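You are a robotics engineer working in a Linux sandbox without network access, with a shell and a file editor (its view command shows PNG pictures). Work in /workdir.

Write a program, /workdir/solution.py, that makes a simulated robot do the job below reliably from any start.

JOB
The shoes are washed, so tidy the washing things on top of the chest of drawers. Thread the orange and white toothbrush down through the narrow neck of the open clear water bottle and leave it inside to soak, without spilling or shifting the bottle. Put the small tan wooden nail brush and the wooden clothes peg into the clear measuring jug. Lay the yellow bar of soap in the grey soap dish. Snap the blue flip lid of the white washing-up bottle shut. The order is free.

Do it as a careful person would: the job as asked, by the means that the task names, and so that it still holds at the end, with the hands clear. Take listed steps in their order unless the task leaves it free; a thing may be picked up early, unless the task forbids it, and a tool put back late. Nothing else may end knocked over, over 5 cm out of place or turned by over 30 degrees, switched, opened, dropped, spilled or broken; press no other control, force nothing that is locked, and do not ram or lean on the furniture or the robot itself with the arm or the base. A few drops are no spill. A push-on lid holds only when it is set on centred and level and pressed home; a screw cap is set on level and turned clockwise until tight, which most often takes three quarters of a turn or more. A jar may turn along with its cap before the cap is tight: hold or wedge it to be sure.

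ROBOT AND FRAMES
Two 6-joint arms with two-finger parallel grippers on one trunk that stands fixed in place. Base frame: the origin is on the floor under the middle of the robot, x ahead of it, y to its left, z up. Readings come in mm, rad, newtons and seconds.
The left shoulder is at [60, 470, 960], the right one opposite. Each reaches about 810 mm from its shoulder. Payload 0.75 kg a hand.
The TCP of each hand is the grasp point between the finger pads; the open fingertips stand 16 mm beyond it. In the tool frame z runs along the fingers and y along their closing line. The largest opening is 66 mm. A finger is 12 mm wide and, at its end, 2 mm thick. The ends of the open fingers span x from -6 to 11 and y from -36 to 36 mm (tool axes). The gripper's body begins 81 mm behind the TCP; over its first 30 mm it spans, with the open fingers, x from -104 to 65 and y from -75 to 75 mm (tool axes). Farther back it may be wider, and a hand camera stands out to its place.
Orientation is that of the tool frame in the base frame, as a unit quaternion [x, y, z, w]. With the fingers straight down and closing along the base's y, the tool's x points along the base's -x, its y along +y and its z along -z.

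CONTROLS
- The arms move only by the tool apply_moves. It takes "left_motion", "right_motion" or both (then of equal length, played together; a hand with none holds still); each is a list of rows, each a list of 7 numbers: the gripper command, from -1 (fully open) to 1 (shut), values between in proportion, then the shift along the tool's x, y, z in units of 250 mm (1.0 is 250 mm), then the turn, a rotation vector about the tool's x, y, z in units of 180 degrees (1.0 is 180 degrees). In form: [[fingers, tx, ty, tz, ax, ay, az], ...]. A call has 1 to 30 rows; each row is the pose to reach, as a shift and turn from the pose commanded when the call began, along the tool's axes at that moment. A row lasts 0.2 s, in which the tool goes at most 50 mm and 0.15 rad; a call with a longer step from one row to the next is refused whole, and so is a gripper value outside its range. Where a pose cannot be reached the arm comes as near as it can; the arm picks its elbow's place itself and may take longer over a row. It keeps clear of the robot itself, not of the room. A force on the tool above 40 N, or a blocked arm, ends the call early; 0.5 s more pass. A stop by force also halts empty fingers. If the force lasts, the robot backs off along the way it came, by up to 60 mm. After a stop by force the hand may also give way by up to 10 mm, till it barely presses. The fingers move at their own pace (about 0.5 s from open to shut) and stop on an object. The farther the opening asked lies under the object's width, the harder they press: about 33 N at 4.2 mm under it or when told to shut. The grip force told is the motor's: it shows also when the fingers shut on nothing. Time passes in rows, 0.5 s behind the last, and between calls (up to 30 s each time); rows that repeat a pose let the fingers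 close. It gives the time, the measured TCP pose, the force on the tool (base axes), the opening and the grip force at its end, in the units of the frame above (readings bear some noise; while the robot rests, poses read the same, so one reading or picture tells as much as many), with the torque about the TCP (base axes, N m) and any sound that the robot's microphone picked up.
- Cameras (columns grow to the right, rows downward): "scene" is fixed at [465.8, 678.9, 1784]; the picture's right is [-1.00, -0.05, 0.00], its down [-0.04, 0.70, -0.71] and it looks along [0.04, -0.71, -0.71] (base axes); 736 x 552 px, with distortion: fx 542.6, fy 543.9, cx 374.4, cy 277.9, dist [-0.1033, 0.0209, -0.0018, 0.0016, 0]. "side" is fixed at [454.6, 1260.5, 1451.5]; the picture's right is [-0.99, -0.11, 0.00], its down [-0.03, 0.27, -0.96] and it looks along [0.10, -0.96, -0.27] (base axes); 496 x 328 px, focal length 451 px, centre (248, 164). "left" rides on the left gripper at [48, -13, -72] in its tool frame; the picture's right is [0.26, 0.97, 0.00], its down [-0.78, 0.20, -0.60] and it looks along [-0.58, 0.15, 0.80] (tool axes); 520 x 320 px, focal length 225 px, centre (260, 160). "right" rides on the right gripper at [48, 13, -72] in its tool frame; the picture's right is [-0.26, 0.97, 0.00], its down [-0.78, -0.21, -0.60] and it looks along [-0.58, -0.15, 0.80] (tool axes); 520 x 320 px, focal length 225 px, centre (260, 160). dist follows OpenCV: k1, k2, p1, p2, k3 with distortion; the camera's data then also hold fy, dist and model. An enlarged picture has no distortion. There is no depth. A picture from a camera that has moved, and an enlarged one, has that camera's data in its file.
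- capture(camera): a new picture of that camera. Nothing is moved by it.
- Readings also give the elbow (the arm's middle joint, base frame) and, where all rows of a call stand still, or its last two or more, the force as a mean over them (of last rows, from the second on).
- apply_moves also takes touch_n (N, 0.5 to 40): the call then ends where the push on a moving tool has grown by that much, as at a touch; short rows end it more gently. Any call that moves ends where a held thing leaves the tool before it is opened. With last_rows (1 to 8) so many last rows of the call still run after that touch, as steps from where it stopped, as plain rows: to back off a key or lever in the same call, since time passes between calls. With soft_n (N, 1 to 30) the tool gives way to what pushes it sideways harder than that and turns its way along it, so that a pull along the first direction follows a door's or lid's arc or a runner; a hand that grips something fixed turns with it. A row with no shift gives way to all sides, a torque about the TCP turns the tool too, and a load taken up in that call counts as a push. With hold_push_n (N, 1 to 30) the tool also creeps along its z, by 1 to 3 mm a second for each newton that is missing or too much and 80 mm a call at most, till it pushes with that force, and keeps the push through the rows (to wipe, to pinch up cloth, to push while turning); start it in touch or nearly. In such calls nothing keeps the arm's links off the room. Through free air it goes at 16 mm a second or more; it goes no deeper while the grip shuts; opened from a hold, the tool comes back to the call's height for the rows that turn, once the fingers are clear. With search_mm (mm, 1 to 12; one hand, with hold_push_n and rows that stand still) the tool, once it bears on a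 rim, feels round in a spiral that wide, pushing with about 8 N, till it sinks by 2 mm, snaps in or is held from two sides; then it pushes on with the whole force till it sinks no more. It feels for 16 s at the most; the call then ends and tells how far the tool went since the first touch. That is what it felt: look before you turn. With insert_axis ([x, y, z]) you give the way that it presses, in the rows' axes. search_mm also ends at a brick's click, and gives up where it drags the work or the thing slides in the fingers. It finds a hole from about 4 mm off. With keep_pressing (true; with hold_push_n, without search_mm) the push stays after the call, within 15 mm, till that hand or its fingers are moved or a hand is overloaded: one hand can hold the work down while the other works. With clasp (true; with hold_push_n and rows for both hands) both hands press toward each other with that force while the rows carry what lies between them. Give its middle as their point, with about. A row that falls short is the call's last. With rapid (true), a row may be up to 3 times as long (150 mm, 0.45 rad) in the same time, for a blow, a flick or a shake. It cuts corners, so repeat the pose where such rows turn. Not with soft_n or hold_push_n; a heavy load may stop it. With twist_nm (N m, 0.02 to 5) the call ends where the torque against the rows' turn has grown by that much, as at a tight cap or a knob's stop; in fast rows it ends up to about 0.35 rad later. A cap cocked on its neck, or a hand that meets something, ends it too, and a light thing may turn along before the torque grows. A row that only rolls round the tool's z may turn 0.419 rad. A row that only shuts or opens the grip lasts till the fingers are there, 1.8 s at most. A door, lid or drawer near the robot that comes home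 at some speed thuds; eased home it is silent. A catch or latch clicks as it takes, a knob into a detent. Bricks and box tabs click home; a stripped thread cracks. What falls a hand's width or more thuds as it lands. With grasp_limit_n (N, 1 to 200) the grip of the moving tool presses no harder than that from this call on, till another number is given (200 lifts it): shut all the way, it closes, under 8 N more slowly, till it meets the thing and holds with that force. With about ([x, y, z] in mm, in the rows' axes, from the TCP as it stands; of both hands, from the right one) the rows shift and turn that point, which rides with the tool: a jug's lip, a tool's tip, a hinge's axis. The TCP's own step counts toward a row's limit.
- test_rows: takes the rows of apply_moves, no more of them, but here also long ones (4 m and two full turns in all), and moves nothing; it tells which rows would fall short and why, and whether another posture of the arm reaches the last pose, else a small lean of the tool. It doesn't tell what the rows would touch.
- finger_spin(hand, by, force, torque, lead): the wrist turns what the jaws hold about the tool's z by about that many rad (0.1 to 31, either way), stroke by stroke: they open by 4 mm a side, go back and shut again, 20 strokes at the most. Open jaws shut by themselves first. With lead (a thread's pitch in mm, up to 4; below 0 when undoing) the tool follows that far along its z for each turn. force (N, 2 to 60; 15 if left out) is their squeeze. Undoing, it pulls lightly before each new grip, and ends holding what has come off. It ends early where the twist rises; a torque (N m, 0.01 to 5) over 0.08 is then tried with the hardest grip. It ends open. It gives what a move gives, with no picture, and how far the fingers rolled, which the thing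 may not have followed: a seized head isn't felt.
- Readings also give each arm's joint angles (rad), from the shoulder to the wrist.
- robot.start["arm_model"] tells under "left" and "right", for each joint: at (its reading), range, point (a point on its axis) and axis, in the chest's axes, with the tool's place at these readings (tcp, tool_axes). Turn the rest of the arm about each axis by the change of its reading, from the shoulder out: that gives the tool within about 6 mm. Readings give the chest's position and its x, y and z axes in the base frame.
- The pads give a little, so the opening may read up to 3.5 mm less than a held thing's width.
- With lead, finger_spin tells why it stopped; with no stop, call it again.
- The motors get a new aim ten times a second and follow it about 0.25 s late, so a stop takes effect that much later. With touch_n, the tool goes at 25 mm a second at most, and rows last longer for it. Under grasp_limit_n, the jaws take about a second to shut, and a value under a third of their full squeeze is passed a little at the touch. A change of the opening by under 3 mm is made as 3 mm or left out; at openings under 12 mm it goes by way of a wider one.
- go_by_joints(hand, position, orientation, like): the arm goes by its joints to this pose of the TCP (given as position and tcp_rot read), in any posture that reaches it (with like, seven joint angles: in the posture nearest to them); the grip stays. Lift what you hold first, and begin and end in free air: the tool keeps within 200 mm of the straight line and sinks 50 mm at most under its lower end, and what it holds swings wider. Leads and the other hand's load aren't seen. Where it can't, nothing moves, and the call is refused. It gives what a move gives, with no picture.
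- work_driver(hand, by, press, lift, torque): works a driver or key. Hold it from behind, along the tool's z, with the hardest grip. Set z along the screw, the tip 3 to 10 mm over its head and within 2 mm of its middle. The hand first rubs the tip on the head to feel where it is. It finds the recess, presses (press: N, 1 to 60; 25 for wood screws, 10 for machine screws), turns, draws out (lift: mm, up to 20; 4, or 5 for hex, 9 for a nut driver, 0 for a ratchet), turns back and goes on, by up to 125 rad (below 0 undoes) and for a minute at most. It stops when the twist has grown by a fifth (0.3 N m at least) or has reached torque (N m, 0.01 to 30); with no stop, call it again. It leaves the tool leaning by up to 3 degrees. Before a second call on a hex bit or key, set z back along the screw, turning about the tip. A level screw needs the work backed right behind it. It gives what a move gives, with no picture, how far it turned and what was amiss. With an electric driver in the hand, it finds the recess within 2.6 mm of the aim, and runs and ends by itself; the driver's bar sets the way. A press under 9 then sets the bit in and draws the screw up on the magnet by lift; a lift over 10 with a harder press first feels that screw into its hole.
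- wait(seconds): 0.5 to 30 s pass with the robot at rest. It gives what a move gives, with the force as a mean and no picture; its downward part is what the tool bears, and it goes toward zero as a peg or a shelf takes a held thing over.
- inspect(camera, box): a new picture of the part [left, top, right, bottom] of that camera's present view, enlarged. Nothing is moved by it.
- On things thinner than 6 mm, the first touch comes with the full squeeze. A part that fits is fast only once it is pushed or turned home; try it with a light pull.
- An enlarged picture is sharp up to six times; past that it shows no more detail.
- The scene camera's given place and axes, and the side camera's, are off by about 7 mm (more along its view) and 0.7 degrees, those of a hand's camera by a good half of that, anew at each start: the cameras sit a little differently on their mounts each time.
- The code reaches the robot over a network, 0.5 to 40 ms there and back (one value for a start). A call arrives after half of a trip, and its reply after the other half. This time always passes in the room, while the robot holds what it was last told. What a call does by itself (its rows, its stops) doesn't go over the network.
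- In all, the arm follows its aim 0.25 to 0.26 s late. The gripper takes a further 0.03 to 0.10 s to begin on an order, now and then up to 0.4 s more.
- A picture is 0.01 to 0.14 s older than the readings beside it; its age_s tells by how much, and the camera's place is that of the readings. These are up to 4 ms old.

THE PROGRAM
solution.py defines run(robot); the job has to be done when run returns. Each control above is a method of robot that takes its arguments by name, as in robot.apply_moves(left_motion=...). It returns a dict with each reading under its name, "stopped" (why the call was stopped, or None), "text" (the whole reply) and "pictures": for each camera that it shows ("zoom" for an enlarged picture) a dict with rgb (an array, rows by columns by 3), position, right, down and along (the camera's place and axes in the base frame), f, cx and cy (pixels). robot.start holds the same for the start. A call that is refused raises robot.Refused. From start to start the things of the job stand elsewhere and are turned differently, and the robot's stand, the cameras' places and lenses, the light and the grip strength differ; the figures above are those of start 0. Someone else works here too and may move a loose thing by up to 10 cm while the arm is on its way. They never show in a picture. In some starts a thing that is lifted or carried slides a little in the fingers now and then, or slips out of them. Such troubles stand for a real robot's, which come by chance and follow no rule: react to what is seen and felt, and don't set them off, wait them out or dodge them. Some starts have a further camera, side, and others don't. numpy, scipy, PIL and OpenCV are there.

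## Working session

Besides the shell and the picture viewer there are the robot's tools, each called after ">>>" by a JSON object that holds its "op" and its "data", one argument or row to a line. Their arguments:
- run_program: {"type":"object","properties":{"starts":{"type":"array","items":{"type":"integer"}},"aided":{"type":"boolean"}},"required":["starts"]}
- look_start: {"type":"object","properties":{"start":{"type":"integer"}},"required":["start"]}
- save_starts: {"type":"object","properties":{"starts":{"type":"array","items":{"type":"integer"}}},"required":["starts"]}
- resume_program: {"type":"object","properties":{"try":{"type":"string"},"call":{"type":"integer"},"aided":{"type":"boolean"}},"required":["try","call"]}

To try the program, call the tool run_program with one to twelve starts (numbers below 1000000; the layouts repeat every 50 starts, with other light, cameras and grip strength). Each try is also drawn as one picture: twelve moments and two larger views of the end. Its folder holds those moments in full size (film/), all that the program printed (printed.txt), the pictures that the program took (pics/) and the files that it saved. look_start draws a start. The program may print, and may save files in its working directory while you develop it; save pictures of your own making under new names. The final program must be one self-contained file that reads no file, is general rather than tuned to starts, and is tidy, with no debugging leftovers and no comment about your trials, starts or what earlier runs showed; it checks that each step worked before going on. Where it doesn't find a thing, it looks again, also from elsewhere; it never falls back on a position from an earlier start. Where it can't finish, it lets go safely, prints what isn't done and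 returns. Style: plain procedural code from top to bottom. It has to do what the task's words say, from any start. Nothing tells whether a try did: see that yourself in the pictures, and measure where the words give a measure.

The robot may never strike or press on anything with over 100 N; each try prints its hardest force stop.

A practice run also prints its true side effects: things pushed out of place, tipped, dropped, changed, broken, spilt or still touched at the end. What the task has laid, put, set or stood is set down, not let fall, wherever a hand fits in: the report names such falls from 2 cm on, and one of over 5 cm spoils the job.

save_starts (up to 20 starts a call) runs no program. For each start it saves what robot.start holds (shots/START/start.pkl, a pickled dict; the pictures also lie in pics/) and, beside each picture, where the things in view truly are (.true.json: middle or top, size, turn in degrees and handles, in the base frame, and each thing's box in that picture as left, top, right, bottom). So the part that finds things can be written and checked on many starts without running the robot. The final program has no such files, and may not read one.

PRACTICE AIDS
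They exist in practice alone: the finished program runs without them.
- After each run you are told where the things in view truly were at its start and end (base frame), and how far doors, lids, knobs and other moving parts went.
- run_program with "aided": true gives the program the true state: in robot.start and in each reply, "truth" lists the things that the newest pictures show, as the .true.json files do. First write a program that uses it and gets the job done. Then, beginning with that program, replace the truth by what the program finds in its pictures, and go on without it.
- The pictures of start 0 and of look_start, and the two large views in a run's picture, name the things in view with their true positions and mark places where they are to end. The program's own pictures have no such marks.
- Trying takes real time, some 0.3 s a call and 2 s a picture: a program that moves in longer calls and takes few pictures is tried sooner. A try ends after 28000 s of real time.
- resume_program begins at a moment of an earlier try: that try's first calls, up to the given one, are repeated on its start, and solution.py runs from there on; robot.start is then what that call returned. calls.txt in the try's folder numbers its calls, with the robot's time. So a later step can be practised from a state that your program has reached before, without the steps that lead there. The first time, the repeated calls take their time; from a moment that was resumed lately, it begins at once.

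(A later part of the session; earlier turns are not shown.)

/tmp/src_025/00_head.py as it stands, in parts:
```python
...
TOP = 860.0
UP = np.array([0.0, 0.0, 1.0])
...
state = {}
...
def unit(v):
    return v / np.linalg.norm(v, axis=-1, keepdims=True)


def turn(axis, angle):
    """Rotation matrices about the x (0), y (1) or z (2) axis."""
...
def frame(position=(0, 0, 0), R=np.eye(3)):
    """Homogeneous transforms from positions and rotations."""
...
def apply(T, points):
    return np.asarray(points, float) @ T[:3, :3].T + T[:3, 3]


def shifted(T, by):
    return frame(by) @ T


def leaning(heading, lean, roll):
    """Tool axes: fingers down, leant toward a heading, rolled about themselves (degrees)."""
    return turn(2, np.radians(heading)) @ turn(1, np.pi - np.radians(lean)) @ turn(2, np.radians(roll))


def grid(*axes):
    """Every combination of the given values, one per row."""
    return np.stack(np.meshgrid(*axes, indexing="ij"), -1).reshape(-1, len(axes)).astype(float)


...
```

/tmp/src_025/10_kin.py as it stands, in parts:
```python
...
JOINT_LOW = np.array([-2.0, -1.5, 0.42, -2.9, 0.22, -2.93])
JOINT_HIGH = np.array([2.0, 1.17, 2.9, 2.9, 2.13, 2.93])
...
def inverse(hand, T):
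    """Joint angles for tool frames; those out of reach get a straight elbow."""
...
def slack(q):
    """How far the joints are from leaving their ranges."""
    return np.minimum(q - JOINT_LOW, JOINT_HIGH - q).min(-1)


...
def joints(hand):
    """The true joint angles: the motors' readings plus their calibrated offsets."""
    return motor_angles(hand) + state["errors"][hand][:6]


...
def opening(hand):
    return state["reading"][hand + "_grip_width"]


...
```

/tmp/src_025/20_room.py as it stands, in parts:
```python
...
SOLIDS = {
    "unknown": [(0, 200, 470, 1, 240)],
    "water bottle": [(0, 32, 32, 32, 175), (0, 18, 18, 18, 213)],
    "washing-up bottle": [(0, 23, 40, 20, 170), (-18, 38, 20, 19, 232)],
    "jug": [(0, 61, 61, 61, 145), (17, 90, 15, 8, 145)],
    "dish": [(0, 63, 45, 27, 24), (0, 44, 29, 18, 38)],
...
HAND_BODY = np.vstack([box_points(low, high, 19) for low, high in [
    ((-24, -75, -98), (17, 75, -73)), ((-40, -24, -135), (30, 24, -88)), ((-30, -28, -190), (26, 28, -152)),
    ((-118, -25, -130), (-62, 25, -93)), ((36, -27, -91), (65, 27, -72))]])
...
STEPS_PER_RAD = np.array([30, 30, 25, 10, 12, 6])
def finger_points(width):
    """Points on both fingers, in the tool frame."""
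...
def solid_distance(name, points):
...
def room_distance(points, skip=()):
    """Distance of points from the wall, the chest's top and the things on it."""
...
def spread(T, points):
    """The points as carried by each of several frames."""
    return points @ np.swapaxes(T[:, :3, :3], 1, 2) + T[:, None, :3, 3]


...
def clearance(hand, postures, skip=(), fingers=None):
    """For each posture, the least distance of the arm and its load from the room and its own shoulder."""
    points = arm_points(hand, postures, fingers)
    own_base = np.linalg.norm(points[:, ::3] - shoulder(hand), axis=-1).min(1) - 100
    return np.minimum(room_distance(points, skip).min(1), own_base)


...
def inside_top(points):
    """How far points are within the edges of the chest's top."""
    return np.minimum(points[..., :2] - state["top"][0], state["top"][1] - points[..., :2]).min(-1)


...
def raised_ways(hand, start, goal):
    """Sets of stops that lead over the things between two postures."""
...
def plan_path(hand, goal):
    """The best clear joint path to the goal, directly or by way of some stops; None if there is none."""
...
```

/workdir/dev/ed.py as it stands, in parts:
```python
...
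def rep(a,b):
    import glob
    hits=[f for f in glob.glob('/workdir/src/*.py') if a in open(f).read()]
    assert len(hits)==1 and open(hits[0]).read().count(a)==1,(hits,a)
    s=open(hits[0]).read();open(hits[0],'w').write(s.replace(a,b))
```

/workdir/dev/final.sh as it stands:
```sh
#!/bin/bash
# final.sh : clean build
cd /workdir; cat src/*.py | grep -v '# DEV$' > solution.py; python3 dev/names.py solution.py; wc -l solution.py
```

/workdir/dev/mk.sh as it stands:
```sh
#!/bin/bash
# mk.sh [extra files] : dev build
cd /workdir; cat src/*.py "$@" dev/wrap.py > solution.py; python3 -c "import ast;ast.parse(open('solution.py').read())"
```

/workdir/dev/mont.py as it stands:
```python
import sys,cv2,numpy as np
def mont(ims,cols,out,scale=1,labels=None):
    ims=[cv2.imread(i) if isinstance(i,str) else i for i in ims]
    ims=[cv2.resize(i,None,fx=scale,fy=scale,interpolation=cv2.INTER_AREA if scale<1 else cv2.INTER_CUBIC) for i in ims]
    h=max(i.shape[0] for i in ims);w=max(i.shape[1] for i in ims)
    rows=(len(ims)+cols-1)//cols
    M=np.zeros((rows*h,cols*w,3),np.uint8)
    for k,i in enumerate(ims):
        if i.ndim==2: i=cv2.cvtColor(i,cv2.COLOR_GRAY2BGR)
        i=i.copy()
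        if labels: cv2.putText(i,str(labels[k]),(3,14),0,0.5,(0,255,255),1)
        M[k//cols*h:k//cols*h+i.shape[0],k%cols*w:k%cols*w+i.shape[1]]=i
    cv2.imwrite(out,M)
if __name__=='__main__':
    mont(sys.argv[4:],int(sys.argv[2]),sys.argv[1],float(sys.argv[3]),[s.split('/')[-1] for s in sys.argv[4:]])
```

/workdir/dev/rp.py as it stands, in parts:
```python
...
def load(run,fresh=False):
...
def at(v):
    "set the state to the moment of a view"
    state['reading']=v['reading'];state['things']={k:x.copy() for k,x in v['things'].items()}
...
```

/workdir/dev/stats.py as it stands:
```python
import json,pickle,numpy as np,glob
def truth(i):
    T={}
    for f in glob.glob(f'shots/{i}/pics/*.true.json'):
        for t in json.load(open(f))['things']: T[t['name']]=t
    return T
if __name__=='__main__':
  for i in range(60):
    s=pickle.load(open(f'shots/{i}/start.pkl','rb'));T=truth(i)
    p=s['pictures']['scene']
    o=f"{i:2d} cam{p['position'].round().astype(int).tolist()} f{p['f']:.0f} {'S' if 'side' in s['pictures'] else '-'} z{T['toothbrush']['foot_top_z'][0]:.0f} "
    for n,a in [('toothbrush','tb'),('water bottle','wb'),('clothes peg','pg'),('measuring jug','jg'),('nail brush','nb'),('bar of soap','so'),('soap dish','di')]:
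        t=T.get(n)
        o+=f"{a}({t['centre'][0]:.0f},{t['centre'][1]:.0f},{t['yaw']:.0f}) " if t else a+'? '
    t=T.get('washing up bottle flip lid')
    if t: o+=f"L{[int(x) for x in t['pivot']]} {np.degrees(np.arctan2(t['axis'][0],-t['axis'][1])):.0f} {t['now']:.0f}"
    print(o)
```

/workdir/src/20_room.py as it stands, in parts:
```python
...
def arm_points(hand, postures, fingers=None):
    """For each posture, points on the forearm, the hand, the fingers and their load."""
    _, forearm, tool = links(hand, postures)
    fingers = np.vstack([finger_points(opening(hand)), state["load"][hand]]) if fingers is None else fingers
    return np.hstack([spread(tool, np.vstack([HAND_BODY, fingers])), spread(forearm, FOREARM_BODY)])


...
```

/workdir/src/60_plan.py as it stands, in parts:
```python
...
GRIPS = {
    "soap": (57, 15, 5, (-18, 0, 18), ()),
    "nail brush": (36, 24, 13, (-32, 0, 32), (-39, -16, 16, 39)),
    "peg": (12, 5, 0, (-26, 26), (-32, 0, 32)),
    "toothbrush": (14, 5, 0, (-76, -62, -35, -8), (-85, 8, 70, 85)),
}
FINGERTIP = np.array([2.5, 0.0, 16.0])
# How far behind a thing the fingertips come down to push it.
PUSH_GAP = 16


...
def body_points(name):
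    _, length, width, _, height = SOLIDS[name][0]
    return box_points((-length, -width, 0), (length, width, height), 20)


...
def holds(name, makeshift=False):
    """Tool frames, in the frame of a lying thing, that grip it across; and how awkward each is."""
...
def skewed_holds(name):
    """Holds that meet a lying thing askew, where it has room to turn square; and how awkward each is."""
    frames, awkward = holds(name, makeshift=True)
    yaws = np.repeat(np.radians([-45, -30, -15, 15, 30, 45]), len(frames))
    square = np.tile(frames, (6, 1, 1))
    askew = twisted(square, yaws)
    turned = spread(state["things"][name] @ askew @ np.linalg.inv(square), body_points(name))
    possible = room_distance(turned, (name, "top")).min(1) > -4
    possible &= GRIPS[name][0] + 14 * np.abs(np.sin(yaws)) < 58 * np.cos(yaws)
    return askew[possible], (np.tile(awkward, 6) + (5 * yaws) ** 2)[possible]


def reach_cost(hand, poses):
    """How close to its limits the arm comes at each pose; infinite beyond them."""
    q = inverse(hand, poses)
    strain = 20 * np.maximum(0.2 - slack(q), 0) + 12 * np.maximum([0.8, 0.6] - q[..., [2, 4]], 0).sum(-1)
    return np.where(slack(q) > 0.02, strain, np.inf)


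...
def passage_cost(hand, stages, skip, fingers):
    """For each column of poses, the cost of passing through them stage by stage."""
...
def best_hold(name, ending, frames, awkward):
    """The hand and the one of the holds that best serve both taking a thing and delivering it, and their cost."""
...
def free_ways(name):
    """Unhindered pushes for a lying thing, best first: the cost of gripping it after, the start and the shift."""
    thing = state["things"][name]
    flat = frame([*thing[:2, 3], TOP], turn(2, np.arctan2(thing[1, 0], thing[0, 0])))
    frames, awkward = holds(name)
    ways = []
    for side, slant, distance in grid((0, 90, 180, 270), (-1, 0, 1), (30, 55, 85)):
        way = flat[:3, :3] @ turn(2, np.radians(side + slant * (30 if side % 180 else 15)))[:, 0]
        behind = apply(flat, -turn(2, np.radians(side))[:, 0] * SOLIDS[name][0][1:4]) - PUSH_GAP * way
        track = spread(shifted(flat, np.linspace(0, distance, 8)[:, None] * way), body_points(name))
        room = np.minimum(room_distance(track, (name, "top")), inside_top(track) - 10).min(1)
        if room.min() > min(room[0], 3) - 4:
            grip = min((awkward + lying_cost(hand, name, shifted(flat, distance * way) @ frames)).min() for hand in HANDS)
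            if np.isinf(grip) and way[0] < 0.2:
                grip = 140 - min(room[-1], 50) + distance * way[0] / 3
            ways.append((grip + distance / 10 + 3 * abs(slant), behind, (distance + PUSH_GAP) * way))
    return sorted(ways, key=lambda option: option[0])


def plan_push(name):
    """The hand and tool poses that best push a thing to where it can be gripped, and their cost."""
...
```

```bash
cd /workdir; grep -n 'soap' runs/027_start47/log.txt | cut -c1-150 | head -20; echo; grep -n 'soap\|stop' runs/027_start42/log.txt | cut -c1-150 | head -24;  for s in 33 37 40 42 44 47; do echo == $s; grep -A7 FORCED runs/027_start$s/log.txt | grep 'FORCED\|miss\|picked\|SLIP\|laid\|true\|bad' | sed 's/^\[[^]]*\] //' | tr '\n' '|' | sed 's/FORCED/\n/g; s/\(\.[0-9]\)[0-9]*/\1/g' | cut -c1-200; echo; done
```

```text
1:[38 86s] sight soap [ 493.  -173.1    0. ] 156 plain 0 support 10.73 16
10:[44 109s] --- soap direct 4 right
11:[50 121s] sight soap [ 492.9 -173.     0. ] 157 plain 0 support 2.23 3
13:[54 129s] bring soap cost 1 [ 470.7 -312.9  890.9]
14:[55 132s] STAGED soap 0.81 [ 464.5 -290.5   62.4]
15:The soap slipped out of the fingers.
16:[79 179s] sight soap [ 464.2 -301.7    8.9] 5 propped 3 support 2.25 8
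17:[83 179s] --- soap direct 14 right
18:[90 196s] sight soap [ 464.8 -303.1    9. ] 9 plain 3 support 1.21 3
20:[94 205s] bring soap cost 0 [ 471.3 -313.9  890. ]
22:[102 211s] hold soap [1.9 0.1 0.2] [ -0.9 -10.1  -0.1] support 0.58 3 w 50.4
23:[102 211s] bring soap cost 5 [ 471.7 -324.9  890.3]
25:[110 215s] hold soap [-0.2 -0.   0.6] [ 1.2 -2.5 -0.1] support 0.60 3 w 50.4
28:[119 223s] soap home [-6.1  5.3  8.8] 0.375
30:[127 228s] soap home [-7.1 -9.3 10. ] 0.7083333333333334
109:[469 865s] soap home [-7.8 13.2  8.6] 0.5

1:[38 88s] sight soap [ 551.2 -224.5    0. ] 2 plain 0 support 7.58 16
10:[44 110s] --- soap direct 2 right
11:[51 128s] sight soap [ 622.4 -243.6    0. ] -179 plain 0 support 0.94 3
12:The soap isn't where it was seen before.
13:[58 142s] --- soap direct 3 right
14:[65 160s] sight soap [ 623.  -243.8    0. ] -0 plain 0 support 1.52 3
16:[69 168s] bring soap cost 2 [ 537.6 -382.   889.7]
17:[70 172s] STAGED soap 0.73 [ 552.6 -335.4   61.8]
18:The soap slipped out of the fingers.
19:[95 233s] sight soap [ 581.  -306.8    0. ] 147 plain 0 support 3.19 8
20:[99 233s] --- soap direct 46 right
21:[99 233s] soap regrasp 16 40 right
22:[106 253s] sight soap [ 580.3 -307.1    0. ] 147 plain 0 support 1.46 3
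24:[110 263s] stop right stopped in row 5 (right hand): the held thing left the tool; the commanded  q3 0.90
25:The right arm was stopped in row 5 (right hand): the held thing left the tool; the commanded pose is now the measured one
26:The soap slipped out of the fingers.
27:[133 322s] sight soap [ 576.5 -310.4    0. ] 141 plain 0 support 3.10 8
28:[137 322s] --- soap direct inf None
29:[137 322s] soap regrasp 16 inf None
30:[137 322s] push soap inf None None ([573.0, -314.0, 875.0], 141.0, 0)
83:[350 817s] stop left stopped in row 4 (left hand): the force on the tool passed its limit at 40  q3 0.58
112:[455 980s] --- soap direct inf None
113:[455 980s] soap regrasp 16 inf None
114:[455 980s] push soap inf None None ([573.0, -314.0, 875.0], 141.0, 0)
== 33

 peg 26 30 6.8 left|grasp miss [-0.5  0.1  0.4] skew -30 tilt 0 at 26|picked True 11.2|laid [479. 307.]|true ([477.0, 306.0, 865.0], -90.0, 0)|
 nail brush 16 15 1.7 left|grasp miss [ 0.1 -1.4 -0.1] skew 15 tilt 0 at 16|picked True 35.2|laid [444. 307.]|true ([441.0, 307.0, 877.0], -152.0, 0)|
 toothbrush 8 30 6.8 left|grasp miss [ 0.3 -1.  -0.2] skew -30 tilt 0 at 8|picked True 9.6|laid [409. 132.]|true ([406.0, 133.0, 868.0], -90.0, 0)|

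== 37

 peg -26 30 7.3 left|grasp miss [-0.6 -0.2  0.1] skew -30 tilt 0 at -25|picked True 10.9|laid [481. 202.]|true ([475.0, 202.0, 865.0], 105.0, 0)|
 nail brush -39 30 6.8 left|grasp miss [-1.   0.2  0.5] skew -30 tilt 0 at -39|picked True 31.0|laid [446. 132.]|true ([444.0, 146.0, 877.0], -151.0, 0)|
 toothbrush -8 45 17.9 left|grasp miss [ 0.8 -0.7  1.2] skew -45 tilt -0 at -9|bad width 0.0|

== 40

 peg 26 30 6.8 left|grasp miss [-1.1  0.3  0.1] skew -30 tilt 0 at 26|picked True 11.4|laid [408. 210.]|
 nail brush 0 30 7.3 left|grasp miss [ 0.6 -1.2 -0.5] skew 30 tilt -0 at -2|picked True 35.1|laid [408. 175.]|
 toothbrush -62 45 16.8 left|grasp miss [-0.5  0.9  0.3] skew -45 tilt 0 at -63|picked False 0.0|SLIPPED|laid [0. 0.]|

== 42

 peg -32 30 9.4 left|grasp miss [0.2 0.2 1.3] skew 30 tilt -0 at -33|picked True 10.8|laid [422. -14.]|true ([418.0, -16.0, 865.0], -89.0, 0)|
 nail brush 16 15 1.8 left|grasp miss [ 0.8 -1.   0.3] skew -15 tilt 0 at 18|picked True 35.6|laid [492. 161.]|true ([490.0, 158.0, 877.0], 4.0, 0)|
 toothbrush 70 30 9.4 right|grasp miss [ 0.5 -0.5  1.4] skew -30 tilt 0 at 71|picked True 12.0|laid [457. -84.]|true ([454.0, -88.0, 868.0], 90.0, 0)|

== 44

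 peg 26 45 15.4 left|grasp miss [-0.2 -0.3 -0.5] skew -45 tilt 0 at 26|picked True 11.2|laid [546. 305.]|true ([548.0, 296.0, 865.0], -74.0, 0)|
 nail brush 39 15 1.7 left|grasp miss [-0.7 -0.2  0.7] skew -15 tilt 0 at 39|picked True 35.6|laid [441. 305.]|true ([445.0, 302.0, 877.0], 47.0, 0)|
 toothbrush 85 30 6.8 left|grasp miss [-0.2 -0.1 -0.1] skew -30 tilt 0 at 85|picked True 11.5|laid [406. -10.]|true ([406.0, -13.0, 868.0], 91.0, 0)|

== 47

 peg 26 30 8.2 left|grasp miss [-0.1  0.9 -0.2] skew 30 tilt 0 at 25|picked True 11.2|laid [446. 170.]|true ([442.0, 169.0, 865.0], -76.0, 0)|
 nail brush 16 15 1.7 left|grasp miss [ 0.7 -1.1  0.8] skew -15 tilt 0 at 16|picked True 36.0|laid [411.  30.]|true ([407.0, 32.0, 877.0], 82.0, 0)|
 toothbrush 8 30 6.8 right|grasp miss [-1.2 -0.6  0. ] skew -30 tilt 0 at 8|picked True 10.1|laid [ 411. -110.]|true ([407.0, -109.0, 868.0], 92.0, 0)|
```

```bash
cd /workdir; grep -h 'STAGED' runs/027_start{37,42,44}/log.txt; echo; echo real slips; for r in runs/0{1[0-9],2[0-7]}_*; do [ -f $r/log.txt ] && grep -B3 'slipped out' $r/log.txt | tr '\n' '|' | sed 's/|--|/\n/g' | grep -v STAGED | sed "s#^#${r:5} #" | sed 's/stopped in row//g; s/the commanded pose is now the measured one//g; s/the held thing left the tool;//g; s/\(\.[0-9]\)[0-9]*//g; s/slipped out of the fingers//; s/The \(right\|left\) arm was[^|]*|//; s/the commanded//' | cut -c1-190 | sed '$a\'; done | tail -30
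```

```text
[68 145s] STAGED soap 0.71 [ 488.1 -265.3   62.9]
[198 381s] STAGED peg 0.45 [493.8 190.2  62.9]
[344 671s] STAGED nail brush 0.63 [597.  132.7 278.6]
[492 955s] STAGED toothbrush 0.48 [ 456.5 -114.9   88.4]
[70 172s] STAGED soap 0.73 [ 552.6 -335.4   61.8]
[177 431s] STAGED peg 0.25 [489.6   1.7 127.4]
[279 647s] STAGED nail brush 0.46 [551.3 133.5  79.3]
[409 920s] STAGED toothbrush 0.58 [ 644.2 -164.6  347.5]
[55 136s] STAGED soap 0.83 [ 437.2 -206.8   60.5]
[156 329s] STAGED peg 0.24 [555.9 278.5  56.8]
[267 582s] STAGED nail brush 0.34 [549.  277.9 129.3]
[352 774s] STAGED toothbrush 0.59 [507.8 -76.3 197. ]

real slips
014_start21 [205 366s] grasp miss [-0 -0  0]|[207 368s] bring toothbrush cost 4 [ 592  -69 1090. ]|The right arm stopped early:  7 (right hand):  |The toothbrush .
014_start21 [254 458s] grasp miss [ 0.  -0  1]|[256 460s] bring toothbrush cost 5 [ 589  -67 1090. ]|The right arm stopped early:  6 (right hand):  |The toothbrush .|
014_start26 [89 161s] bring soap cost 2 [ 530 -321  889]|   # 90 apply_moves {'heard': 'thud'}|The right arm stopped early:  9 (right hand):  |The soap .
014_start26 [579 1014s] grasp miss [ 0 -0  0]|[581 1016s] bring nail brush cost 50 [ 640.    78 1015]|The left arm stopped early:  6 (left hand):  |The nail brush .|
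014_start5 [189 316s] sight toothbrush [482.  -83] 111 support 1 2|[192 322s] grasp miss [-0 -0  0]|The right arm stopped early:  5 (right hand):  |The toothbrush .|
014_start50 [101 188s] grasp miss [-0  0 -0]|[103 190s] bring soap cost 1 [ 562 -283  888]|The right arm stopped early:  1 (right hand):  |The soap .|
019_start26 [89 162s] bring soap cost 2 [ 530 -322  889]|[90 165s] stop right  6 (right hand):    q3 0|The soap .|
020_start225    # 181 apply_moves {'heard': 'thud'}|[181 348s] stop left  12 (left hand):    q3 1|The nail brush .|
020_start228 [177 365s] grasp miss [-0  0  2]|[179 368s] stop left  5 (left hand):   p q3 0|The nail brush .|
020_start229 [177 318s] grasp miss [-0 -0 -0]|[179 322s] stop left  5 (left hand):   p q3 1|The nail brush .
020_start229 [257 463s] bring toothbrush cost 7 [ 644  126 1090. ]|[258 466s] stop left  7 (left hand):   p q3 1|The toothbrush .|
020_start231 [89 164s] bring soap cost 3 [ 451 -337  890]|[90 168s] stop right  11 (right hand):   q3 1|The soap .|
021_start39 [291 600s] bring nail brush cost 40 [ 617   87 1007]|[292 602s] stop left  5 (left hand):   p q3 0|The nail brush .
021_start41 [114 194s] bring soap cost 1 [ 498 -205  895]|[115 196s] stop right  6 (right hand):    q3 1|The soap .
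023_start225 [62 534s] grasp miss [0 0 1. ]|[64 538s] stop left  5 (left hand):   p q3 1|The nail brush .|
025_start46 [210 423s] grasp miss [-0 -0  0] skew 0|[212 426s] stop left  5 (left hand):   p q3 1|The peg .
025_start46 [391 794s] grasp miss [-0 -0  0] skew 0|[393 797s] stop right  5 (right hand):    q3 0|The toothbrush .
025_start48 [127 276s] bring soap cost 4 [ 505 -333  893]|[128 280s] stop right  7 (right hand):    q3 1|The soap .
025_start48 [169 362s] grasp miss [-1.   0  1. ] skew -0|[171 365s] stop right  5 (right hand):    q3 1|The soap .
025_start49 [316 586s] grasp miss [0.  0 0] skew -0|[318 590s] stop left  5 (left hand):   p q3 1|The toothbrush .
025_start49 [469 848s] grasp miss [-0  1  0] skew 30|[471 851s] stop right  5 (right hand):    q3 1|The toothbrush .|
027_start42 [108 259s] grasp miss [-1 -0  0] skew -0 tilt 14 at -18|[110 263s] stop right  5 (right hand):    q3 0|The soap .
```

```bash
cd /workdir; cat > /tmp/e.py <<'E'
import sys;sys.path.insert(0,'dev')
from ed import *
rep('[-45, -30, -15, 15, 30, 45]','[-30, -15, 15, 30]')
rep('np.tile(frames, (6, 1, 1))','np.tile(frames, (4, 1, 1))')
rep('np.tile(awkward, 6)','np.tile(awkward, 4)')
rep('''    possible = room_distance(turned, (name, "top")).min(1) > -4
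    possible &= GRIPS[name][0] + 14 * np.abs(np.sin(yaws)) < 58 * np.cos(yaws)
''','''    possible = (room_distance(turned, (name, "top")).min(1) > -4) & (name != "soap")
''')
E
python3 /tmp/e.py; cat > /tmp/a.py <<'E'
import sys;sys.path.insert(0,'dev')
from rp import *
V=load('027_start42');v=[v for v in V if v['n']<=137][-1];at(v);name='soap'
for k,T in state['things'].items(): print(k,T[:3,3],'%.0f'%np.degrees(np.arctan2(T[1,0],T[0,0])))
thing = state["things"][name]
flat = frame([*thing[:2, 3], TOP], turn(2, np.arctan2(thing[1, 0], thing[0, 0])))
for side, slant, distance in grid((0, 180, 270), (-1, 0, 1), (55,)):
    way = flat[:3, :3] @ turn(2, np.radians(side + slant * (30 if side % 180 else 15)))[:, 0]
    track = spread(shifted(flat, np.linspace(0, distance, 8)[:, None] * way), body_points(name))
    print(side,slant,np.minimum(room_distance(track, (name, "top")), inside_top(track) - 10).min(1))
heading, lean, roll = grid(range(0, 360, 15), range(5, 66, 12), range(0, 360, 30)).T
aims, fingers = frame(R=leaning(heading, lean, roll)) @ frame(-FINGERTIP), finger_points(0)
aims[:, 2, 3] += min(GRIPS[name][1] / 2, 8) - spread(aims, fingers)[..., 2].min(1)
aims = aims[spread(aims, HAND_BODY)[..., 2].min(1) > 12]
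for cost,behind,shift in free_ways(name)[:12]:
    back = shift - 8 * unit(shift)
    stages = np.array([shifted(aims, behind + by) for by in (45 * UP, 0, shift / 2, shift, back, back + 45 * UP)])
    r=np.isfinite(reach_cost('right',stages).max(0));p=np.isfinite(passage_cost('right', stages, (name, "top"), fingers));s=solid_distance(name, spread(stages[1], np.vstack([fingers, HAND_BODY]))).min(1)
    print('%.0f'%cost,behind[:2],shift[:2],r.sum(),p.sum(),(p&(s>=3)).sum(),s[p].max() if p.any() else '')
E
python3 /tmp/a.py
```

```text
nail brush [481.4 124.9 860. ] 5
peg [561.2 210.  860. ] 57
toothbrush [562.  -96.2 860. ] 130
dish [ 540.  -386.3  860. ] 121
jug [716.8 149.7 860. ] -85
water bottle [ 716.4 -216.5  860. ] 0
washing-up bottle [ 692.9 -346.1  860. ] 0
cap [752.4 -96.3 860. ] 0
soap [ 576.5 -310.4  860. ] 141
0.0 -1.0 [-3.1  0.1  1.1  3.5  5.4  7.2  9.8 11.2]
0.0 0.0 [-3.1 -1.8 -3.  -2.3 -2.8 -2.7 -2.4 -3. ]
0.0 1.0 [-3.1 -3.8 -7.  -8.4 -9.  -9.  -9.  -9. ]
180.0 -1.0 [ -3.1  -3.9  -7.   -8.5  -9.6 -15.4 -12.8 -10.8]
180.0 0.0 [ -3.1  -1.8  -3.   -2.4  -8.6 -13.8 -18.7 -16.4]
180.0 1.0 [ -3.1   0.    1.1  -0.8  -8.6 -16.  -16.7 -14.7]
270.0 -1.0 [-3.1  4.  11.3  9.8  5.4  1.  -0.8 -6.3]
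270.0 0.0 [-3.1  4.8 12.6 20.5 20.6 21.2 20.8 20.7]
270.0 1.0 [-3.1  4.  11.4 17.7 24.2 31.  38.  45. ]
6 [ 548.4 -345.5] [44.4 55.4] 711 0 0 
8 [ 623.3 -348. ] [-78.8  63.2] 517 28 0 -4.600089335720959
9 [ 555.9 -348.8] [10.8 70.2] 765 0 0 
10 [ 623.3 -348. ] [-55.4  44.4] 534 29 0 -4.600089335720959
11 [ 548.4 -345.5] [63.2 78.8] 505 0 0 
12 [ 620.3 -350.8] [-59.7  81.4] 544 40 0 1.4625111944955052
12 [ 543.5 -338.8] [66.2 25.7] 649 0 0 
13 [ 620.3 -350.8] [-42.   57.3] 563 38 0 0.9128577023245725
13 [ 548.4 -345.5] [28.8 35.9] 787 0 0 
17 [ 555.9 -348.8] [15.3 99.8] 722 0 0 
18 [ 555.9 -348.8] [ 7.  45.5] 822 0 0 
20 [ 543.5 -338.8] [42.9 16.7] 768 0 0 
```

```bash
cd /workdir; cat > /tmp/e.py <<'E'
import sys;sys.path.insert(0,'dev')
from ed import *
rep('''# How far behind a thing the fingertips come down to push it.
PUSH_GAP = 16
''','''# How far behind a thing the fingertips may come down to push it.
PUSH_GAPS = (16, 27)
''')
rep('''        behind = apply(flat, -turn(2, np.radians(side))[:, 0] * SOLIDS[name][0][1:4]) - PUSH_GAP * way
''','''        back = apply(flat, -turn(2, np.radians(side))[:, 0] * SOLIDS[name][0][1:4])
''')
rep('''            ways.append((grip + distance / 10 + 3 * abs(slant), behind, (distance + PUSH_GAP) * way))
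''','''            cost = grip + distance / 10 + 3 * abs(slant)
            ways += [(cost + gap / 5, back - gap * way, (distance + gap) * way) for gap in PUSH_GAPS]
''')
E
python3 /tmp/e.py; cat > /tmp/a.py <<'E'
import sys;sys.path.insert(0,'dev')
from rp import *
for run,name,n in (('027_start42','soap',137),('027_start42','toothbrush',999),('027_start44','nail brush',999),('027_start37','nail brush',999)):
    V=load(run);v=[v for v in V if v['n']<=n][-1];at(v)
    t=time.time();c,h,P=plan_push(name);print(run,name,state['things'][name][:2,3],c,h,time.time()-t,h and (P[0,:3,2],(P[2]-P[0])[:2,3]))
E
python3 /tmp/a.py; grep -A16 'STAGED nail' runs/027_start44/log.txt | cut -c1-170
```

```text
027_start42 soap [ 576.5 -310.4] 26.2148699710827 right 26.766359567642212 (array([ 0.4,  0.2, -0.9]), array([-66.2,  90.3]))
027_start42 toothbrush [ 710.1 -113.6] 141.90564990801764 right 4.844406604766846 (array([ 0.7,  0. , -0.8]), array([ 8.4, 45.2]))
027_start44 nail brush [688.4 283.9] inf None 4.589053392410278 None
027_start37 nail brush [724.5  37. ] inf None 4.501876354217529 None
[267 582s] STAGED nail brush 0.34 [549.  277.9 129.3]
   # 268 apply_moves {'heard': 'thud'}
The nail brush slipped out of the fingers.
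[291 636s] sight nail brush [688.1 309.6   0. ] 6 on its bristles 0 support 2.10 8
[295 636s] --- nail brush direct 78 left
[295 636s] nail brush regrasp 62 35 left
[299 636s] --- nail brush direct 78 left
[299 636s] nail brush regrasp 62 35 left
[303 636s] FORCED toothbrush 85 30 6.8538919452009415 left
[308 669s] sight toothbrush [508.8 157.8   0. ] 103 plain 0 support 1.52 2
[310 674s] grasp miss [-0.2 -0.1 -0.1] skew -30 tilt 0 at 85
[312 677s] picked True 11.5
[312 677s] lay down toothbrush [406.   77.5 876. ] 0.0
[317 692s] laid [406. -10.]
[322 696s] true ([406.0, -13.0, 868.0], 91.0, 0)
[326 696s] --- toothbrush direct 8 right
[332 720s] sight toothbrush [455.8 -73.7   0. ] 93 plain 0 support 1.09 2
```

```bash
cd /workdir; grep 'nail brush' runs/027_start44/log.txt | tail -22 | cut -c1-170 | head -14; cat > /tmp/a.py <<'E'
import sys;sys.path.insert(0,'dev')
from rp import *
V=load('027_start44');v=[v for v in V if v['n']<=295][-1];at(v);name='nail brush'
c,h,hold=best_hold(name,in_jug,*holds(name));G=shifted(state['things'][name]@hold,45*UP);goal=inverse(h,G);start=joints(h)
print(c,h,G[:3,3],G[:3,2],'open',opening(h),start,goal,slack(goal),state['wall'])
print('clear',clearance(h,goal[None]),clearance(h,goal[None],(),finger_points(54)),clearance(h,goal[None],(name,),finger_points(54)))
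print(plan_path(h,goal))
for stops in [[]]+raised_ways(h,start,goal)[::9]:
    path=[start,*np.clip(stops,JOINT_LOW,JOINT_HIGH),goal] if len(stops) else [start,goal]
    legs = np.vstack([np.linspace(a, b, 2 + int(np.abs((b - a) * STEPS_PER_RAD).max())) for a, b in zip(path, path[1:])])
    print(clearance(h,legs)[::-1][:16].round())
E
python3 /tmp/a.py
```

```text
[477 1005s] --- nail brush direct inf None
[477 1005s] nail brush regrasp 62 inf None
[477 1005s] push nail brush inf None None ([687.0, 288.0, 877.0], -163.0, 0)
[481 1005s] --- nail brush direct inf None
[481 1005s] nail brush regrasp 62 inf None
[481 1005s] push nail brush inf None None ([687.0, 288.0, 877.0], -163.0, 0)
[485 1005s] --- nail brush direct inf None
[485 1005s] nail brush regrasp 62 inf None
[485 1005s] push nail brush inf None None ([687.0, 288.0, 877.0], -163.0, 0)
[496 1005s] --- nail brush direct inf None
[496 1005s] nail brush regrasp 62 inf None
[496 1005s] push nail brush inf None None ([687.0, 288.0, 877.0], -163.0, 0)
[500 1005s] --- nail brush direct inf None
[500 1005s] nail brush regrasp 62 inf None
78.44096336993601 left [648.3 307.6 937.3] [ 0.5 -0.2 -0.8] open 65.9 [ 0.3 -0.4  2.1 -0.   1.4  0. ] [-0.3  0.5  1.3 -0.   0.7  2.7] 0.20961413330151668 741.0
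clear [-0.4] [5.] [5.]
None
[ -0.  14.  29.  43.  56.  68.  82.  87.  91.  96. 100. 105. 109. 113. 116. 120.]
[ -0.  10.  22.  35.  46.  56.  67.  80.  93. 106. 120. 132. 139. 145. 150. 156.]
[ -0.   4.  10.  16.  23.  29.  29.  42.  57.  73.  88. 100. 103. 106. 109. 113.]
[ -0.  -3.  -1.  35.  52.  52.  52.  57.  63.  70.  78.  87.  97. 108. 120. 133.]
[ -0.  11.  24.  37.  54.  76.  99. 108. 108. 115. 123. 133. 143. 155. 167. 179.]
[ -0.   1.   2.   5.   7.  21.  39.  57.  76.  91.  95.  95. 101. 108. 117. 126.]
[ -0.   7.  15.  24.  33.  42.  51.  61.  70.  80.  90.  99. 110. 114. 117. 119.]
[ -0.   8.  20.  30.  40.  50.  61.  73.  86. 100. 111. 118. 125. 132. 140. 148.]
[ -0.   4.  14.  20.  28.  37.  48.  61.  72.  74.  78.  82.  88.  95. 102. 111.]
[ -0.   7.  17.  27.  37.  45.  56.  67.  79.  91. 104. 118. 126. 133. 141. 148.]
```

```bash
cd /workdir; awk -F'[][ ]' '$2>=425 && $2<=477' runs/027_start44/log.txt | cut -c1-170 | grep -v neck | tail -22
```

```text
[429 922s] enter True -0.5,-2.5,1.1 -0.1,-1.5,-1.4 -0.6,-1.6,-6.1 -0.4,-1.4,-13.6
[438 939s] down 0,2,-2 1,1,-0 1,-0,-1 1,1,-2 1,1,-2 -1,-0,5 0,1,0 -0,0,2 1,-2,2
[442 942s] filling water bottle 4.0 1.8
[449 953s] soap home [ 1.2 -1.   8.5] 0.625
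[450 953s] filling jug 27.2 1.0
[451 953s] filling water bottle 6.0 1.0
[455 953s] --- nail brush direct 78 left
[455 953s] nail brush regrasp 62 35 left
[455 953s] push nail brush 143 left (array([-18.8, -42. ]), array([ 0.5, -0.5, -0.8])) ([687.0, 313.0, 877.0], -174.0, 0)
[462 978s] sight nail brush [688.1 308.5   0. ] 6 on its bristles 0 support 1.81 3
[470 989s] sight nail brush [688.4 283.9   0. ] 16 on its bristles 0 support 1.71 3
[470 989s] pushed ([687.0, 288.0, 877.0], -163.0, 0)
[477 1005s] --- nail brush direct inf None
[477 1005s] nail brush regrasp 62 inf None
[477 1005s] push nail brush inf None None ([687.0, 288.0, 877.0], -163.0, 0)
```

```bash
cd /workdir; cat > /tmp/e.py <<'E'
import sys;sys.path.insert(0,'dev')
from ed import *
rep('''            if np.isinf(grip) and way[0] < 0.2:
                grip = 140 - min(room[-1], 50) + distance * way[0] / 3
''','')
rep('''    fingers = np.vstack([finger_points(opening(hand)), state["load"][hand]]) if fingers is None else fingers
''','''    if fingers is None:
        load = state["load"][hand]
        fingers = np.vstack([finger_points(opening(hand) if len(load) else state["grip"][hand]), load])
''')
E
python3 /tmp/e.py; cat src/10_kin.py src/45_cal.py; cat dev/wrap.py dev/names.py
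```

```text
# ---------------------------------------------------------------- kinematics

UPPER_ARM, ELBOW_BEND, FOREARM, HAND_LENGTH = 305.85, 0.196, 300.0, 199.75
# The joint ranges, narrowed to keep clear of the stops, the straight elbow and the straight wrist.
JOINT_LOW = np.array([-2.0, -1.5, 0.42, -2.9, 0.22, -2.93])
JOINT_HIGH = np.array([2.0, 1.17, 2.9, 2.9, 2.13, 2.93])


def shoulder(hand):
    return np.array([60.0, 470.0 * SIDE[hand], 960.0])


def arm_base(hand, errors=None):
    """The calibrated frame of an arm's shoulder."""
    error = (errors or state["errors"])[hand]
    return frame(shoulder(hand) + error[6:9], rotation([*error[9:11], 0]))


def links(hand, q, errors=None):
    """The elbow, the frame of the forearm at the wrist, and the tool frame for joint angles."""
    base = arm_base(hand, errors)
    waist = base[:3, :3] @ turn(2, q[..., 0])
    elbow = base[:3, 3] + (waist @ turn(1, q[..., 1] + ELBOW_BEND))[..., 2] * UPPER_ARM
    forearm = waist @ turn(1, q[..., 1] + q[..., 2]) @ turn(2, q[..., 3])
    wrist = elbow + forearm[..., 2] * FOREARM
    tool = forearm @ turn(1, q[..., 4]) @ turn(2, q[..., 5])
    return elbow, frame(wrist, forearm), frame(wrist + tool[..., 2] * HAND_LENGTH, tool)


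def forward(hand, q):
    return links(hand, q)[2]


def inverse(hand, T):
    """Joint angles for tool frames; those out of reach get a straight elbow."""
    T = np.linalg.inv(arm_base(hand)) @ T
    wrist = T[..., :3, 3] - T[..., :3, 2] * HAND_LENGTH
    span = np.minimum(np.linalg.norm(wrist, axis=-1), UPPER_ARM + FOREARM - 1e-3)
    waist = np.arctan2(wrist[..., 1], wrist[..., 0])
    slope = np.arctan2(np.hypot(wrist[..., 0], wrist[..., 1]), wrist[..., 2])
    upper = slope - np.arccos((UPPER_ARM ** 2 + span ** 2 - FOREARM ** 2) / (2 * UPPER_ARM * span))
    lower = slope + np.arccos((FOREARM ** 2 + span ** 2 - UPPER_ARM ** 2) / (2 * FOREARM * span))
    M = np.swapaxes(turn(2, waist) @ turn(1, lower), -1, -2) @ T[..., :3, :3]
    return np.stack([waist, upper - ELBOW_BEND, lower - upper + ELBOW_BEND,
                     np.arctan2(M[..., 1, 2], M[..., 0, 2]), np.arccos(np.clip(M[..., 2, 2], -1, 1)),
                     np.arctan2(M[..., 2, 1], -M[..., 2, 0])], -1)


def slack(q):
    """How far the joints are from leaving their ranges."""
    return np.minimum(q - JOINT_LOW, JOINT_HIGH - q).min(-1)


def read_pose(hand):
    reading = state["reading"]
    return frame(reading[hand + "_position"], Rotation.from_quat(reading[hand + "_tcp_rot"]).as_matrix())


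def motor_angles(hand):
    """The joint angles as the motors read them, worked out from the more finely given pose."""
    return inverse(hand, arm_base(hand) @ shifted(read_pose(hand), -shoulder(hand)))


def joints(hand):
    """The true joint angles: the motors' readings plus their calibrated offsets."""
    return motor_angles(hand) + state["errors"][hand][:6]


def tool_pose(hand):
    return forward(hand, joints(hand))


def opening(hand):
    return state["reading"][hand + "_grip_width"]


def joint_lag(hand, q):
    """How far gravity pulls each joint from its command, and how far friction holds it back."""
    elbow, forearm, tool = links(hand, q)
    outward = np.array([np.cos(q[0]), np.sin(q[0]), 0.0])
    wrist_load = np.cross(tool[:3, 2], -1.07 * UP)
    load = (0.0304 * (elbow - shoulder(hand)) + 5.47 * forearm[:3, 2] + 1.07 * tool[:3, 2]) @ outward
    sag = [0, 2.25 * load - 5.75, 1, 10 * wrist_load @ forearm[:3, 2], 18 * wrist_load @ forearm[:3, 1], 0]
    friction = [2, 0.75 * load + 10.75, 6.5, 2, 3, 3]
    return np.array(sag) / 1000, np.array(friction) / 1000


# ---------------------------------------------------------------- calibration on the wood grain

TOP_SIZE = np.array([410, 698])
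MAP_SHAPE, CELL = (400, 680), 20
PLAY = 0.2
GRAIN_BANDS = {"coarse": (2.5, 9), "fine": (1.3, 5)}
# Expected errors: for an arm, six joint offsets and its base's shift and tilt; then each camera's shift and turn.
ERROR_SIZES = {"scene": np.r_[6, 6, 9, np.radians([0.6] * 3)],
               "right": np.r_[np.radians([0.6, 0.5, 0.5, 2.2, 2, 2.2]), 7, 2.5, 2, np.radians([0.25] * 2),
                              2, 2, 6, np.radians([0.35] * 3)]}
ERROR_SIZES["left"] = ERROR_SIZES["right"]
# Place, heading, lean and roll of the right tool for the calibration pictures; the left is mirrored.
CALIBRATION_POSES = [
    ((300, -370, 1150), 90, 60, 50), ((410, -350, 1200), -50, 20, -130), ((250, -380, 1090), -10, 60, 180),
    ((270, -20, 1010), 30, 55, 170), ((310, -40, 1010), -10, 30, -10), ((440, -390, 1210), 80, 60, -130),
]


def from_above(view, image, pose, corner, shape, scale=1):
    """A view's image laid onto a part of the chest's top; rows run along x and columns along y."""
    plane = np.c_[[0, scale, 0], [scale, 0, 0], np.r_[corner, TOP] - pose[:3, 3]]
    H = view["K"] @ pose[:3, :3].T @ plane
    rows, columns = -(-np.array(shape) // scale)
    flat = cv2.warpPerspective(image, H, (int(columns), int(rows)), flags=cv2.INTER_LINEAR | cv2.WARP_INVERSE_MAP)
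    flat[H[2, 0] * np.arange(columns) + H[2, 1] * np.arange(rows)[:, None] + H[2, 2] < 10] = 0
    return flat


def grain(view):
    """The log brightness of the bare wood in a view, stacked with its mask."""
    height, width = view["rgb"].shape[:2]
    steep = rays(view, np.dstack(np.meshgrid(range(width), range(height))))[..., 2] < -0.35
    mask = cv2.erode(bare_wood(view), np.ones((5, 5))) * steep
    return np.dstack([np.log(view["rgb"] @ [0.4, 0.4, 0.2] + 2) * mask, mask]).astype(np.float32)


def band_pass(stack, small, large):
    near, far = cv2.GaussianBlur(stack, (0, 0), small), cv2.GaussianBlur(stack, (0, 0), large)
    mask = near[..., 1] > 0.85
    detail = near[..., 0] / np.maximum(near[..., 1], 1e-3) - far[..., 0] / np.maximum(far[..., 1], 1e-3)
    return np.clip(detail, -0.08, 0.08) * mask, mask


def find_top(tiles):
    """The corners of the chest's top: wood up to the wall, between two edges that lie its width apart."""
    corner, flats = np.array([260, -600]), []
    for tile in tiles:
        contrast = cv2.morphologyEx(cv2.blur(tones(tile), (3, 3)), cv2.MORPH_GRADIENT, np.ones((5, 5))).sum(2)
        flats.append(from_above(tile, np.dstack([bare_wood(tile), contrast > 0.25]), tile["pose"], corner, (580, 1100)))
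    flat = np.max(flats, axis=0)
    back = np.nonzero(flat[..., 0].mean(1) > 0.1)[0][-1]
    wood, edge = cv2.GaussianBlur(flat[max(back - 380, 0):back].mean(0), (1, 31), 0, sigmaY=6).T
    width = TOP_SIZE[1]
    right, left = (edge * np.roll(wood, -15))[:-width], (edge * np.roll(wood, 15))[width:]
    unhidden = right if tiles[0]["pose"][1, 3] > 0 else left
    score = 4 * np.convolve(wood, np.ones(width + 1) / width, "valid") + right + left + unhidden
    far = corner + [back, score.argmax() + width]
    return np.array([far - TOP_SIZE, far], float)


def map_grain(tiles):
    """The grain of the whole top as the uncalibrated scene camera sees it."""
    corner = state["grain"]["corner"] = find_top(tiles)[0] + 7
    flats = [from_above(tile, cv2.GaussianBlur(grain(tile), (0, 0), 0.6), state["mounts"]["scene"], corner, MAP_SHAPE)
             for tile in tiles]
    for name, band in GRAIN_BANDS.items():
        total, count = np.sum([band_pass(flat, *band) for flat in flats], axis=0)
        state["grain"][name] = (total / np.maximum(count, 1)).astype(np.float32), count > 0


def grain_score(view, stack, spectrum, pose):
    """How well a view fits the mapped grain when slid along the top, and the pose so slid."""
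    detail, _ = band_pass(from_above(view, stack, pose, state["grain"]["corner"], MAP_SHAPE, 3), 0.8, 3)
    match = np.fft.irfft2(spectrum * np.conj(np.fft.rfft2(detail, (150, 240))))
    match = np.roll(match, (13, 13), (0, 1))[:27, :27] / np.sqrt((detail ** 2).sum() + 1e-3)
    row, column = np.unravel_index(match.argmax(), match.shape)
    return match.max(), shifted(pose, [3 * row - 39, 3 * column - 39, 0])


def lock_on_grain(view, steps):
    """Search turns of a hand, first in steps of three degrees, for the best fit to the mapped grain."""
    spectrum = np.fft.rfft2(state["grain"]["coarse"][0][::3, ::3], (150, 240))
    stack = cv2.GaussianBlur(grain(view), (0, 0), 1.0)
    wide = grid([0], *[range(-steps, steps + 1)] * 3)
    near = grid(*[(-1, 0, 1)] * 4)
    pose = view["pose"]
    for changes in (wide[np.linalg.norm(wide, axis=1) < steps + 0.5] * 10, near * 6, near * 3):
        pose = max((grain_score(view, stack, spectrum, nudged(pose, np.r_[0, 0, change])) for change in changes),
                   key=lambda found: found[0])[1]
    return pose


def on_top(pose, local_rays):
    ray = local_rays @ pose[:3, :3].T
    return pose[:2, 3] + ray[:, :2] * (TOP - pose[2, 3]) / ray[:, 2:]


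def nudged(pose, change):
    """A pose shifted by change[:3] and turned by change[3:], given in mm at 200 mm."""
    return frame(pose[:3, 3] + change[:3], rotation(change[3:] / 200) @ pose[:3, :3])


def cell_means(image):
    return cv2.resize(image.astype(np.float32), None, fx=1 / CELL, fy=1 / CELL, interpolation=cv2.INTER_AREA)


def match_grain(view, pose):
    """Pair patches of grain in a hand's view with the map, starting from a rough camera pose."""
    stack, corner = grain(view), state["grain"]["corner"]
    for name in ["coarse"] * 7 + ["fine"] * 7:
        reference, known = state["grain"][name]
        detail, mask = band_pass(from_above(view, stack, pose, corner, MAP_SHAPE), *GRAIN_BANDS[name])
        mask = cv2.erode((mask & known).astype(np.float32), np.ones((3, 3)))
        cover = cell_means(mask)
        used = cover > 0.4
        if used.sum() < 25:
            return None
        own, mapped = cell_means(detail ** 2 * mask) + 1e-7, cell_means(reference ** 2 * mask) + 1e-7
        likeness = (cell_means(detail * reference * mask) / np.sqrt(own * mapped))[used]
        gain = cv2.resize(np.sqrt(mapped / own), MAP_SHAPE[::-1], interpolation=cv2.INTER_NEAREST)
        error = (detail * gain - reference) * mask
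        slopes = np.gradient(reference)
        normal = np.stack([cell_means(a * b * mask)[used] for a in slopes for b in slopes], 1).reshape(-1, 2, 2)
        normal = normal + 1e-9 * np.eye(2)
        pull = np.stack([cell_means(slope * error)[used] for slope in slopes], 1)
        noise = (cell_means(error ** 2)[used] / cover[used] + 2e-5) * 4 * np.pi * (GRAIN_BANDS[name][0] / CELL) ** 2
        noise /= np.clip(likeness / max(np.median(likeness), 0.1), 0.3, 1) ** 2
        weights = np.linalg.cholesky(normal / noise[:, None, None]).transpose(0, 2, 1)
        here = corner + np.argwhere(used) * CELL + (CELL - 1) / 2
        there = here + 1.3 * np.linalg.solve(normal, pull[..., None])[..., 0]
        own_rays = (np.c_[here, np.full(len(here), TOP)] - pose[:3, 3]) @ pose[:3, :3]
        misses = np.array([(weights @ (on_top(nudged(pose, change), own_rays) - there)[..., None]).ravel()
                           for change in np.vstack([np.zeros(6), np.eye(6) * 1e-3])])
        J = (misses[1:] - misses[0]).T * 1e3
        pose = nudged(pose, -np.linalg.solve(J.T @ J + 0.02 * np.eye(6), J.T @ misses[0]))
    if np.median(likeness) < 0.35:
        return None
    scene = state["mounts"]["scene"]
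    return {"camera": view["camera"], "q": view["q"], "rays": own_rays,
            "scene_rays": (np.c_[there, np.full(len(there), TOP)] - scene[:3, 3]) @ scene[:3, :3],
            "weights": weights, "J": J, "play": np.linalg.solve(J.T @ J + np.eye(6) / PLAY ** 2, J.T)}


def split_errors(scaled):
    ends = np.cumsum([len(sizes) for sizes in ERROR_SIZES.values()])
    return {camera: part * ERROR_SIZES[camera] for camera, part in zip(ERROR_SIZES, np.split(scaled, ends))}


def calibration_misses(scaled):
    """How badly the paired patches disagree, given the errors; each view may have a little play."""
    errors = split_errors(scaled)
    scene = camera_pose({"camera": "scene"}, errors)
    misses = [scaled]
    for match in state["matches"]:
        gap = on_top(camera_pose(match, errors), match["rays"]) - on_top(scene, match["scene_rays"])
        miss = (match["weights"] @ gap[..., None]).ravel()
        play = match["play"] @ miss
        match["misfit"] = np.linalg.norm(play)
        misses += [miss - match["J"] @ play, play / PLAY]
    return np.concatenate(misses)


def calibrate(view, steps=0):
    """Add a hand's view to the calibration of the joints and cameras, and drop views that don't fit."""
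    match = match_grain(view, lock_on_grain(placed(view), steps))
    if match is None:
        return
    state["matches"].append(match)
    while True:
        guess = np.concatenate([state["errors"][camera] / sizes for camera, sizes in ERROR_SIZES.items()])
        state["errors"].update(split_errors(least_squares(calibration_misses, guess, method="lm", xtol=1e-3).x))
        worst = int(np.argmax([each["misfit"] for each in state["matches"]]))
        if state["matches"][worst]["misfit"] < 1.5 or len(state["matches"]) == 1:
            placed(view)
            return
        del state["matches"][worst]


def calibrate_arm(hand):
    """Show a hand's camera the chest from several sides; gives the views."""
    mirror = -SIDE[hand]
    views = [snap(hand) for (x, y, z), heading, lean, roll in CALIBRATION_POSES
             if travel(hand, frame((x, mirror * y, z), leaning(mirror * heading, lean, mirror * roll)))]
    park(hand)
    learn_wood(views)
    for index, view in enumerate(views):
        calibrate(view, 3 if index < 2 else 2)
    return views



# ================= DEV ONLY =================
import sys as _sys, pickle as _pk, time as _tm, traceback as _tb
np.set_printoptions(precision=1,suppress=True,linewidth=200)
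TRUTH={}
class _Rec:
    def __init__(s,r):
        s.r=r;s.start=r.start;s.Refused=r.Refused;s.n=0;s.log=[];s.note(r.start)
    def note(s,r):
        for t in r.get('truth',[]): TRUTH[t['name']]=t
    def __getattr__(s,k):
        def f(**kw):
            s.n+=1
            r=getattr(s.r,k)(**kw);s.note(r)
            ex={a:b for a,b in r.items() if not a.startswith(('left_','right_','chest','time','text','truth','pictures','stopped','taken')) and 'allow a turn' not in a and 'times;' not in a and a!='stops so far'}
            if ex: print('   #',s.n,k,ex)
            s.log.append((s.n,k,{a:b for a,b in r.items() if a not in('pictures','text')}))
            return r
        return f
VIEWS=[]
_mv=make_view
def make_view(camera,picture):
    v=_mv(camera,picture)
    if picture is not state['robot'].start['pictures'][camera]:
        v['n']=state['robot'].n
        VIEWS.append(dict({k:x for k,x in v.items() if k!='rgb'},truth=dict(TRUTH),things={k:x.copy() for k,x in state['things'].items()},tool={h:tool_pose(h) for h in HANDS},errors=dict(state['errors']),
            held={k:x for k,x in state.get('held',{}).items()},wood=dict(state['wood']),
            reading={a:b for a,b in state['reading'].items() if a not in('pictures','text')},by=[f.name for f in _tb.extract_stack()[-7:-1]]))
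    return v
def D(*a): print(f"[{state['robot'].n} {state['reading']['time_s']:.0f}s]",*a)
def TP(n):
    t=TRUTH[n];return frame([*t['centre'][:2],t['foot_top_z'][0]],turn(2,np.radians(t['yaw'])))
_run=run
def run(robot):
    rec=_Rec(robot);t0=_tm.time();out=_sys.stdout;_sys.stdout=open('log.txt','w',1)
    try: _run(rec)
    finally:
        _pk.dump(dict(views=VIEWS,log=rec.log,state={k:v for k,v in state.items() if k not in('robot','reading','grain','survey')}),open('dev.pkl','wb'))
        _sys.stdout.close();_sys.stdout=out
        print(*open('log.txt').readlines()[-1:],'real %.0fs cpu %.0fs'%(_tm.time()-t0,_tm.process_time()))
def TR(n):
    t=TRUTH.get(n);return t and (t['centre'],t['yaw'],t['tilt'])
def rebegin(robot):
    robot.start=dict(robot.start);robot.start['pictures']={c:robot.r.capture(camera=c)['pictures'][c] for c in ERROR_SIZES};begin(robot)
NAMES={'water bottle':'water bottle','jug':'measuring jug','dish':'soap dish','soap':'bar of soap','nail brush':'nail brush','peg':'clothes peg','toothbrush':'toothbrush','cap':'lid'}
"undefined / unused top-level names"
import ast,sys,builtins
t=ast.parse(open(sys.argv[1]).read());defs=set(dir(builtins));top=set()
for n in ast.walk(t):
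    if isinstance(n,(ast.FunctionDef,ast.ClassDef)): defs.add(n.name)
    if isinstance(n,ast.Name) and isinstance(n.ctx,ast.Store): defs.add(n.id)
    if isinstance(n,ast.arg): defs.add(n.arg)
    if isinstance(n,ast.ExceptHandler): defs.add(n.name)
    if isinstance(n,ast.alias): defs.add(n.asname or n.name)
used={n.id for n in ast.walk(t) if isinstance(n,ast.Name) and isinstance(n.ctx,ast.Load)}
print('undefined',used-defs,'unused',defs-used-set(dir(builtins)))
```

```bash
cd /workdir; dev/final.sh; dev/mk.sh; cp -r src /tmp/src_028
```

```text
undefined set() unused {None, 'run', '_'}
1870 solution.py
```

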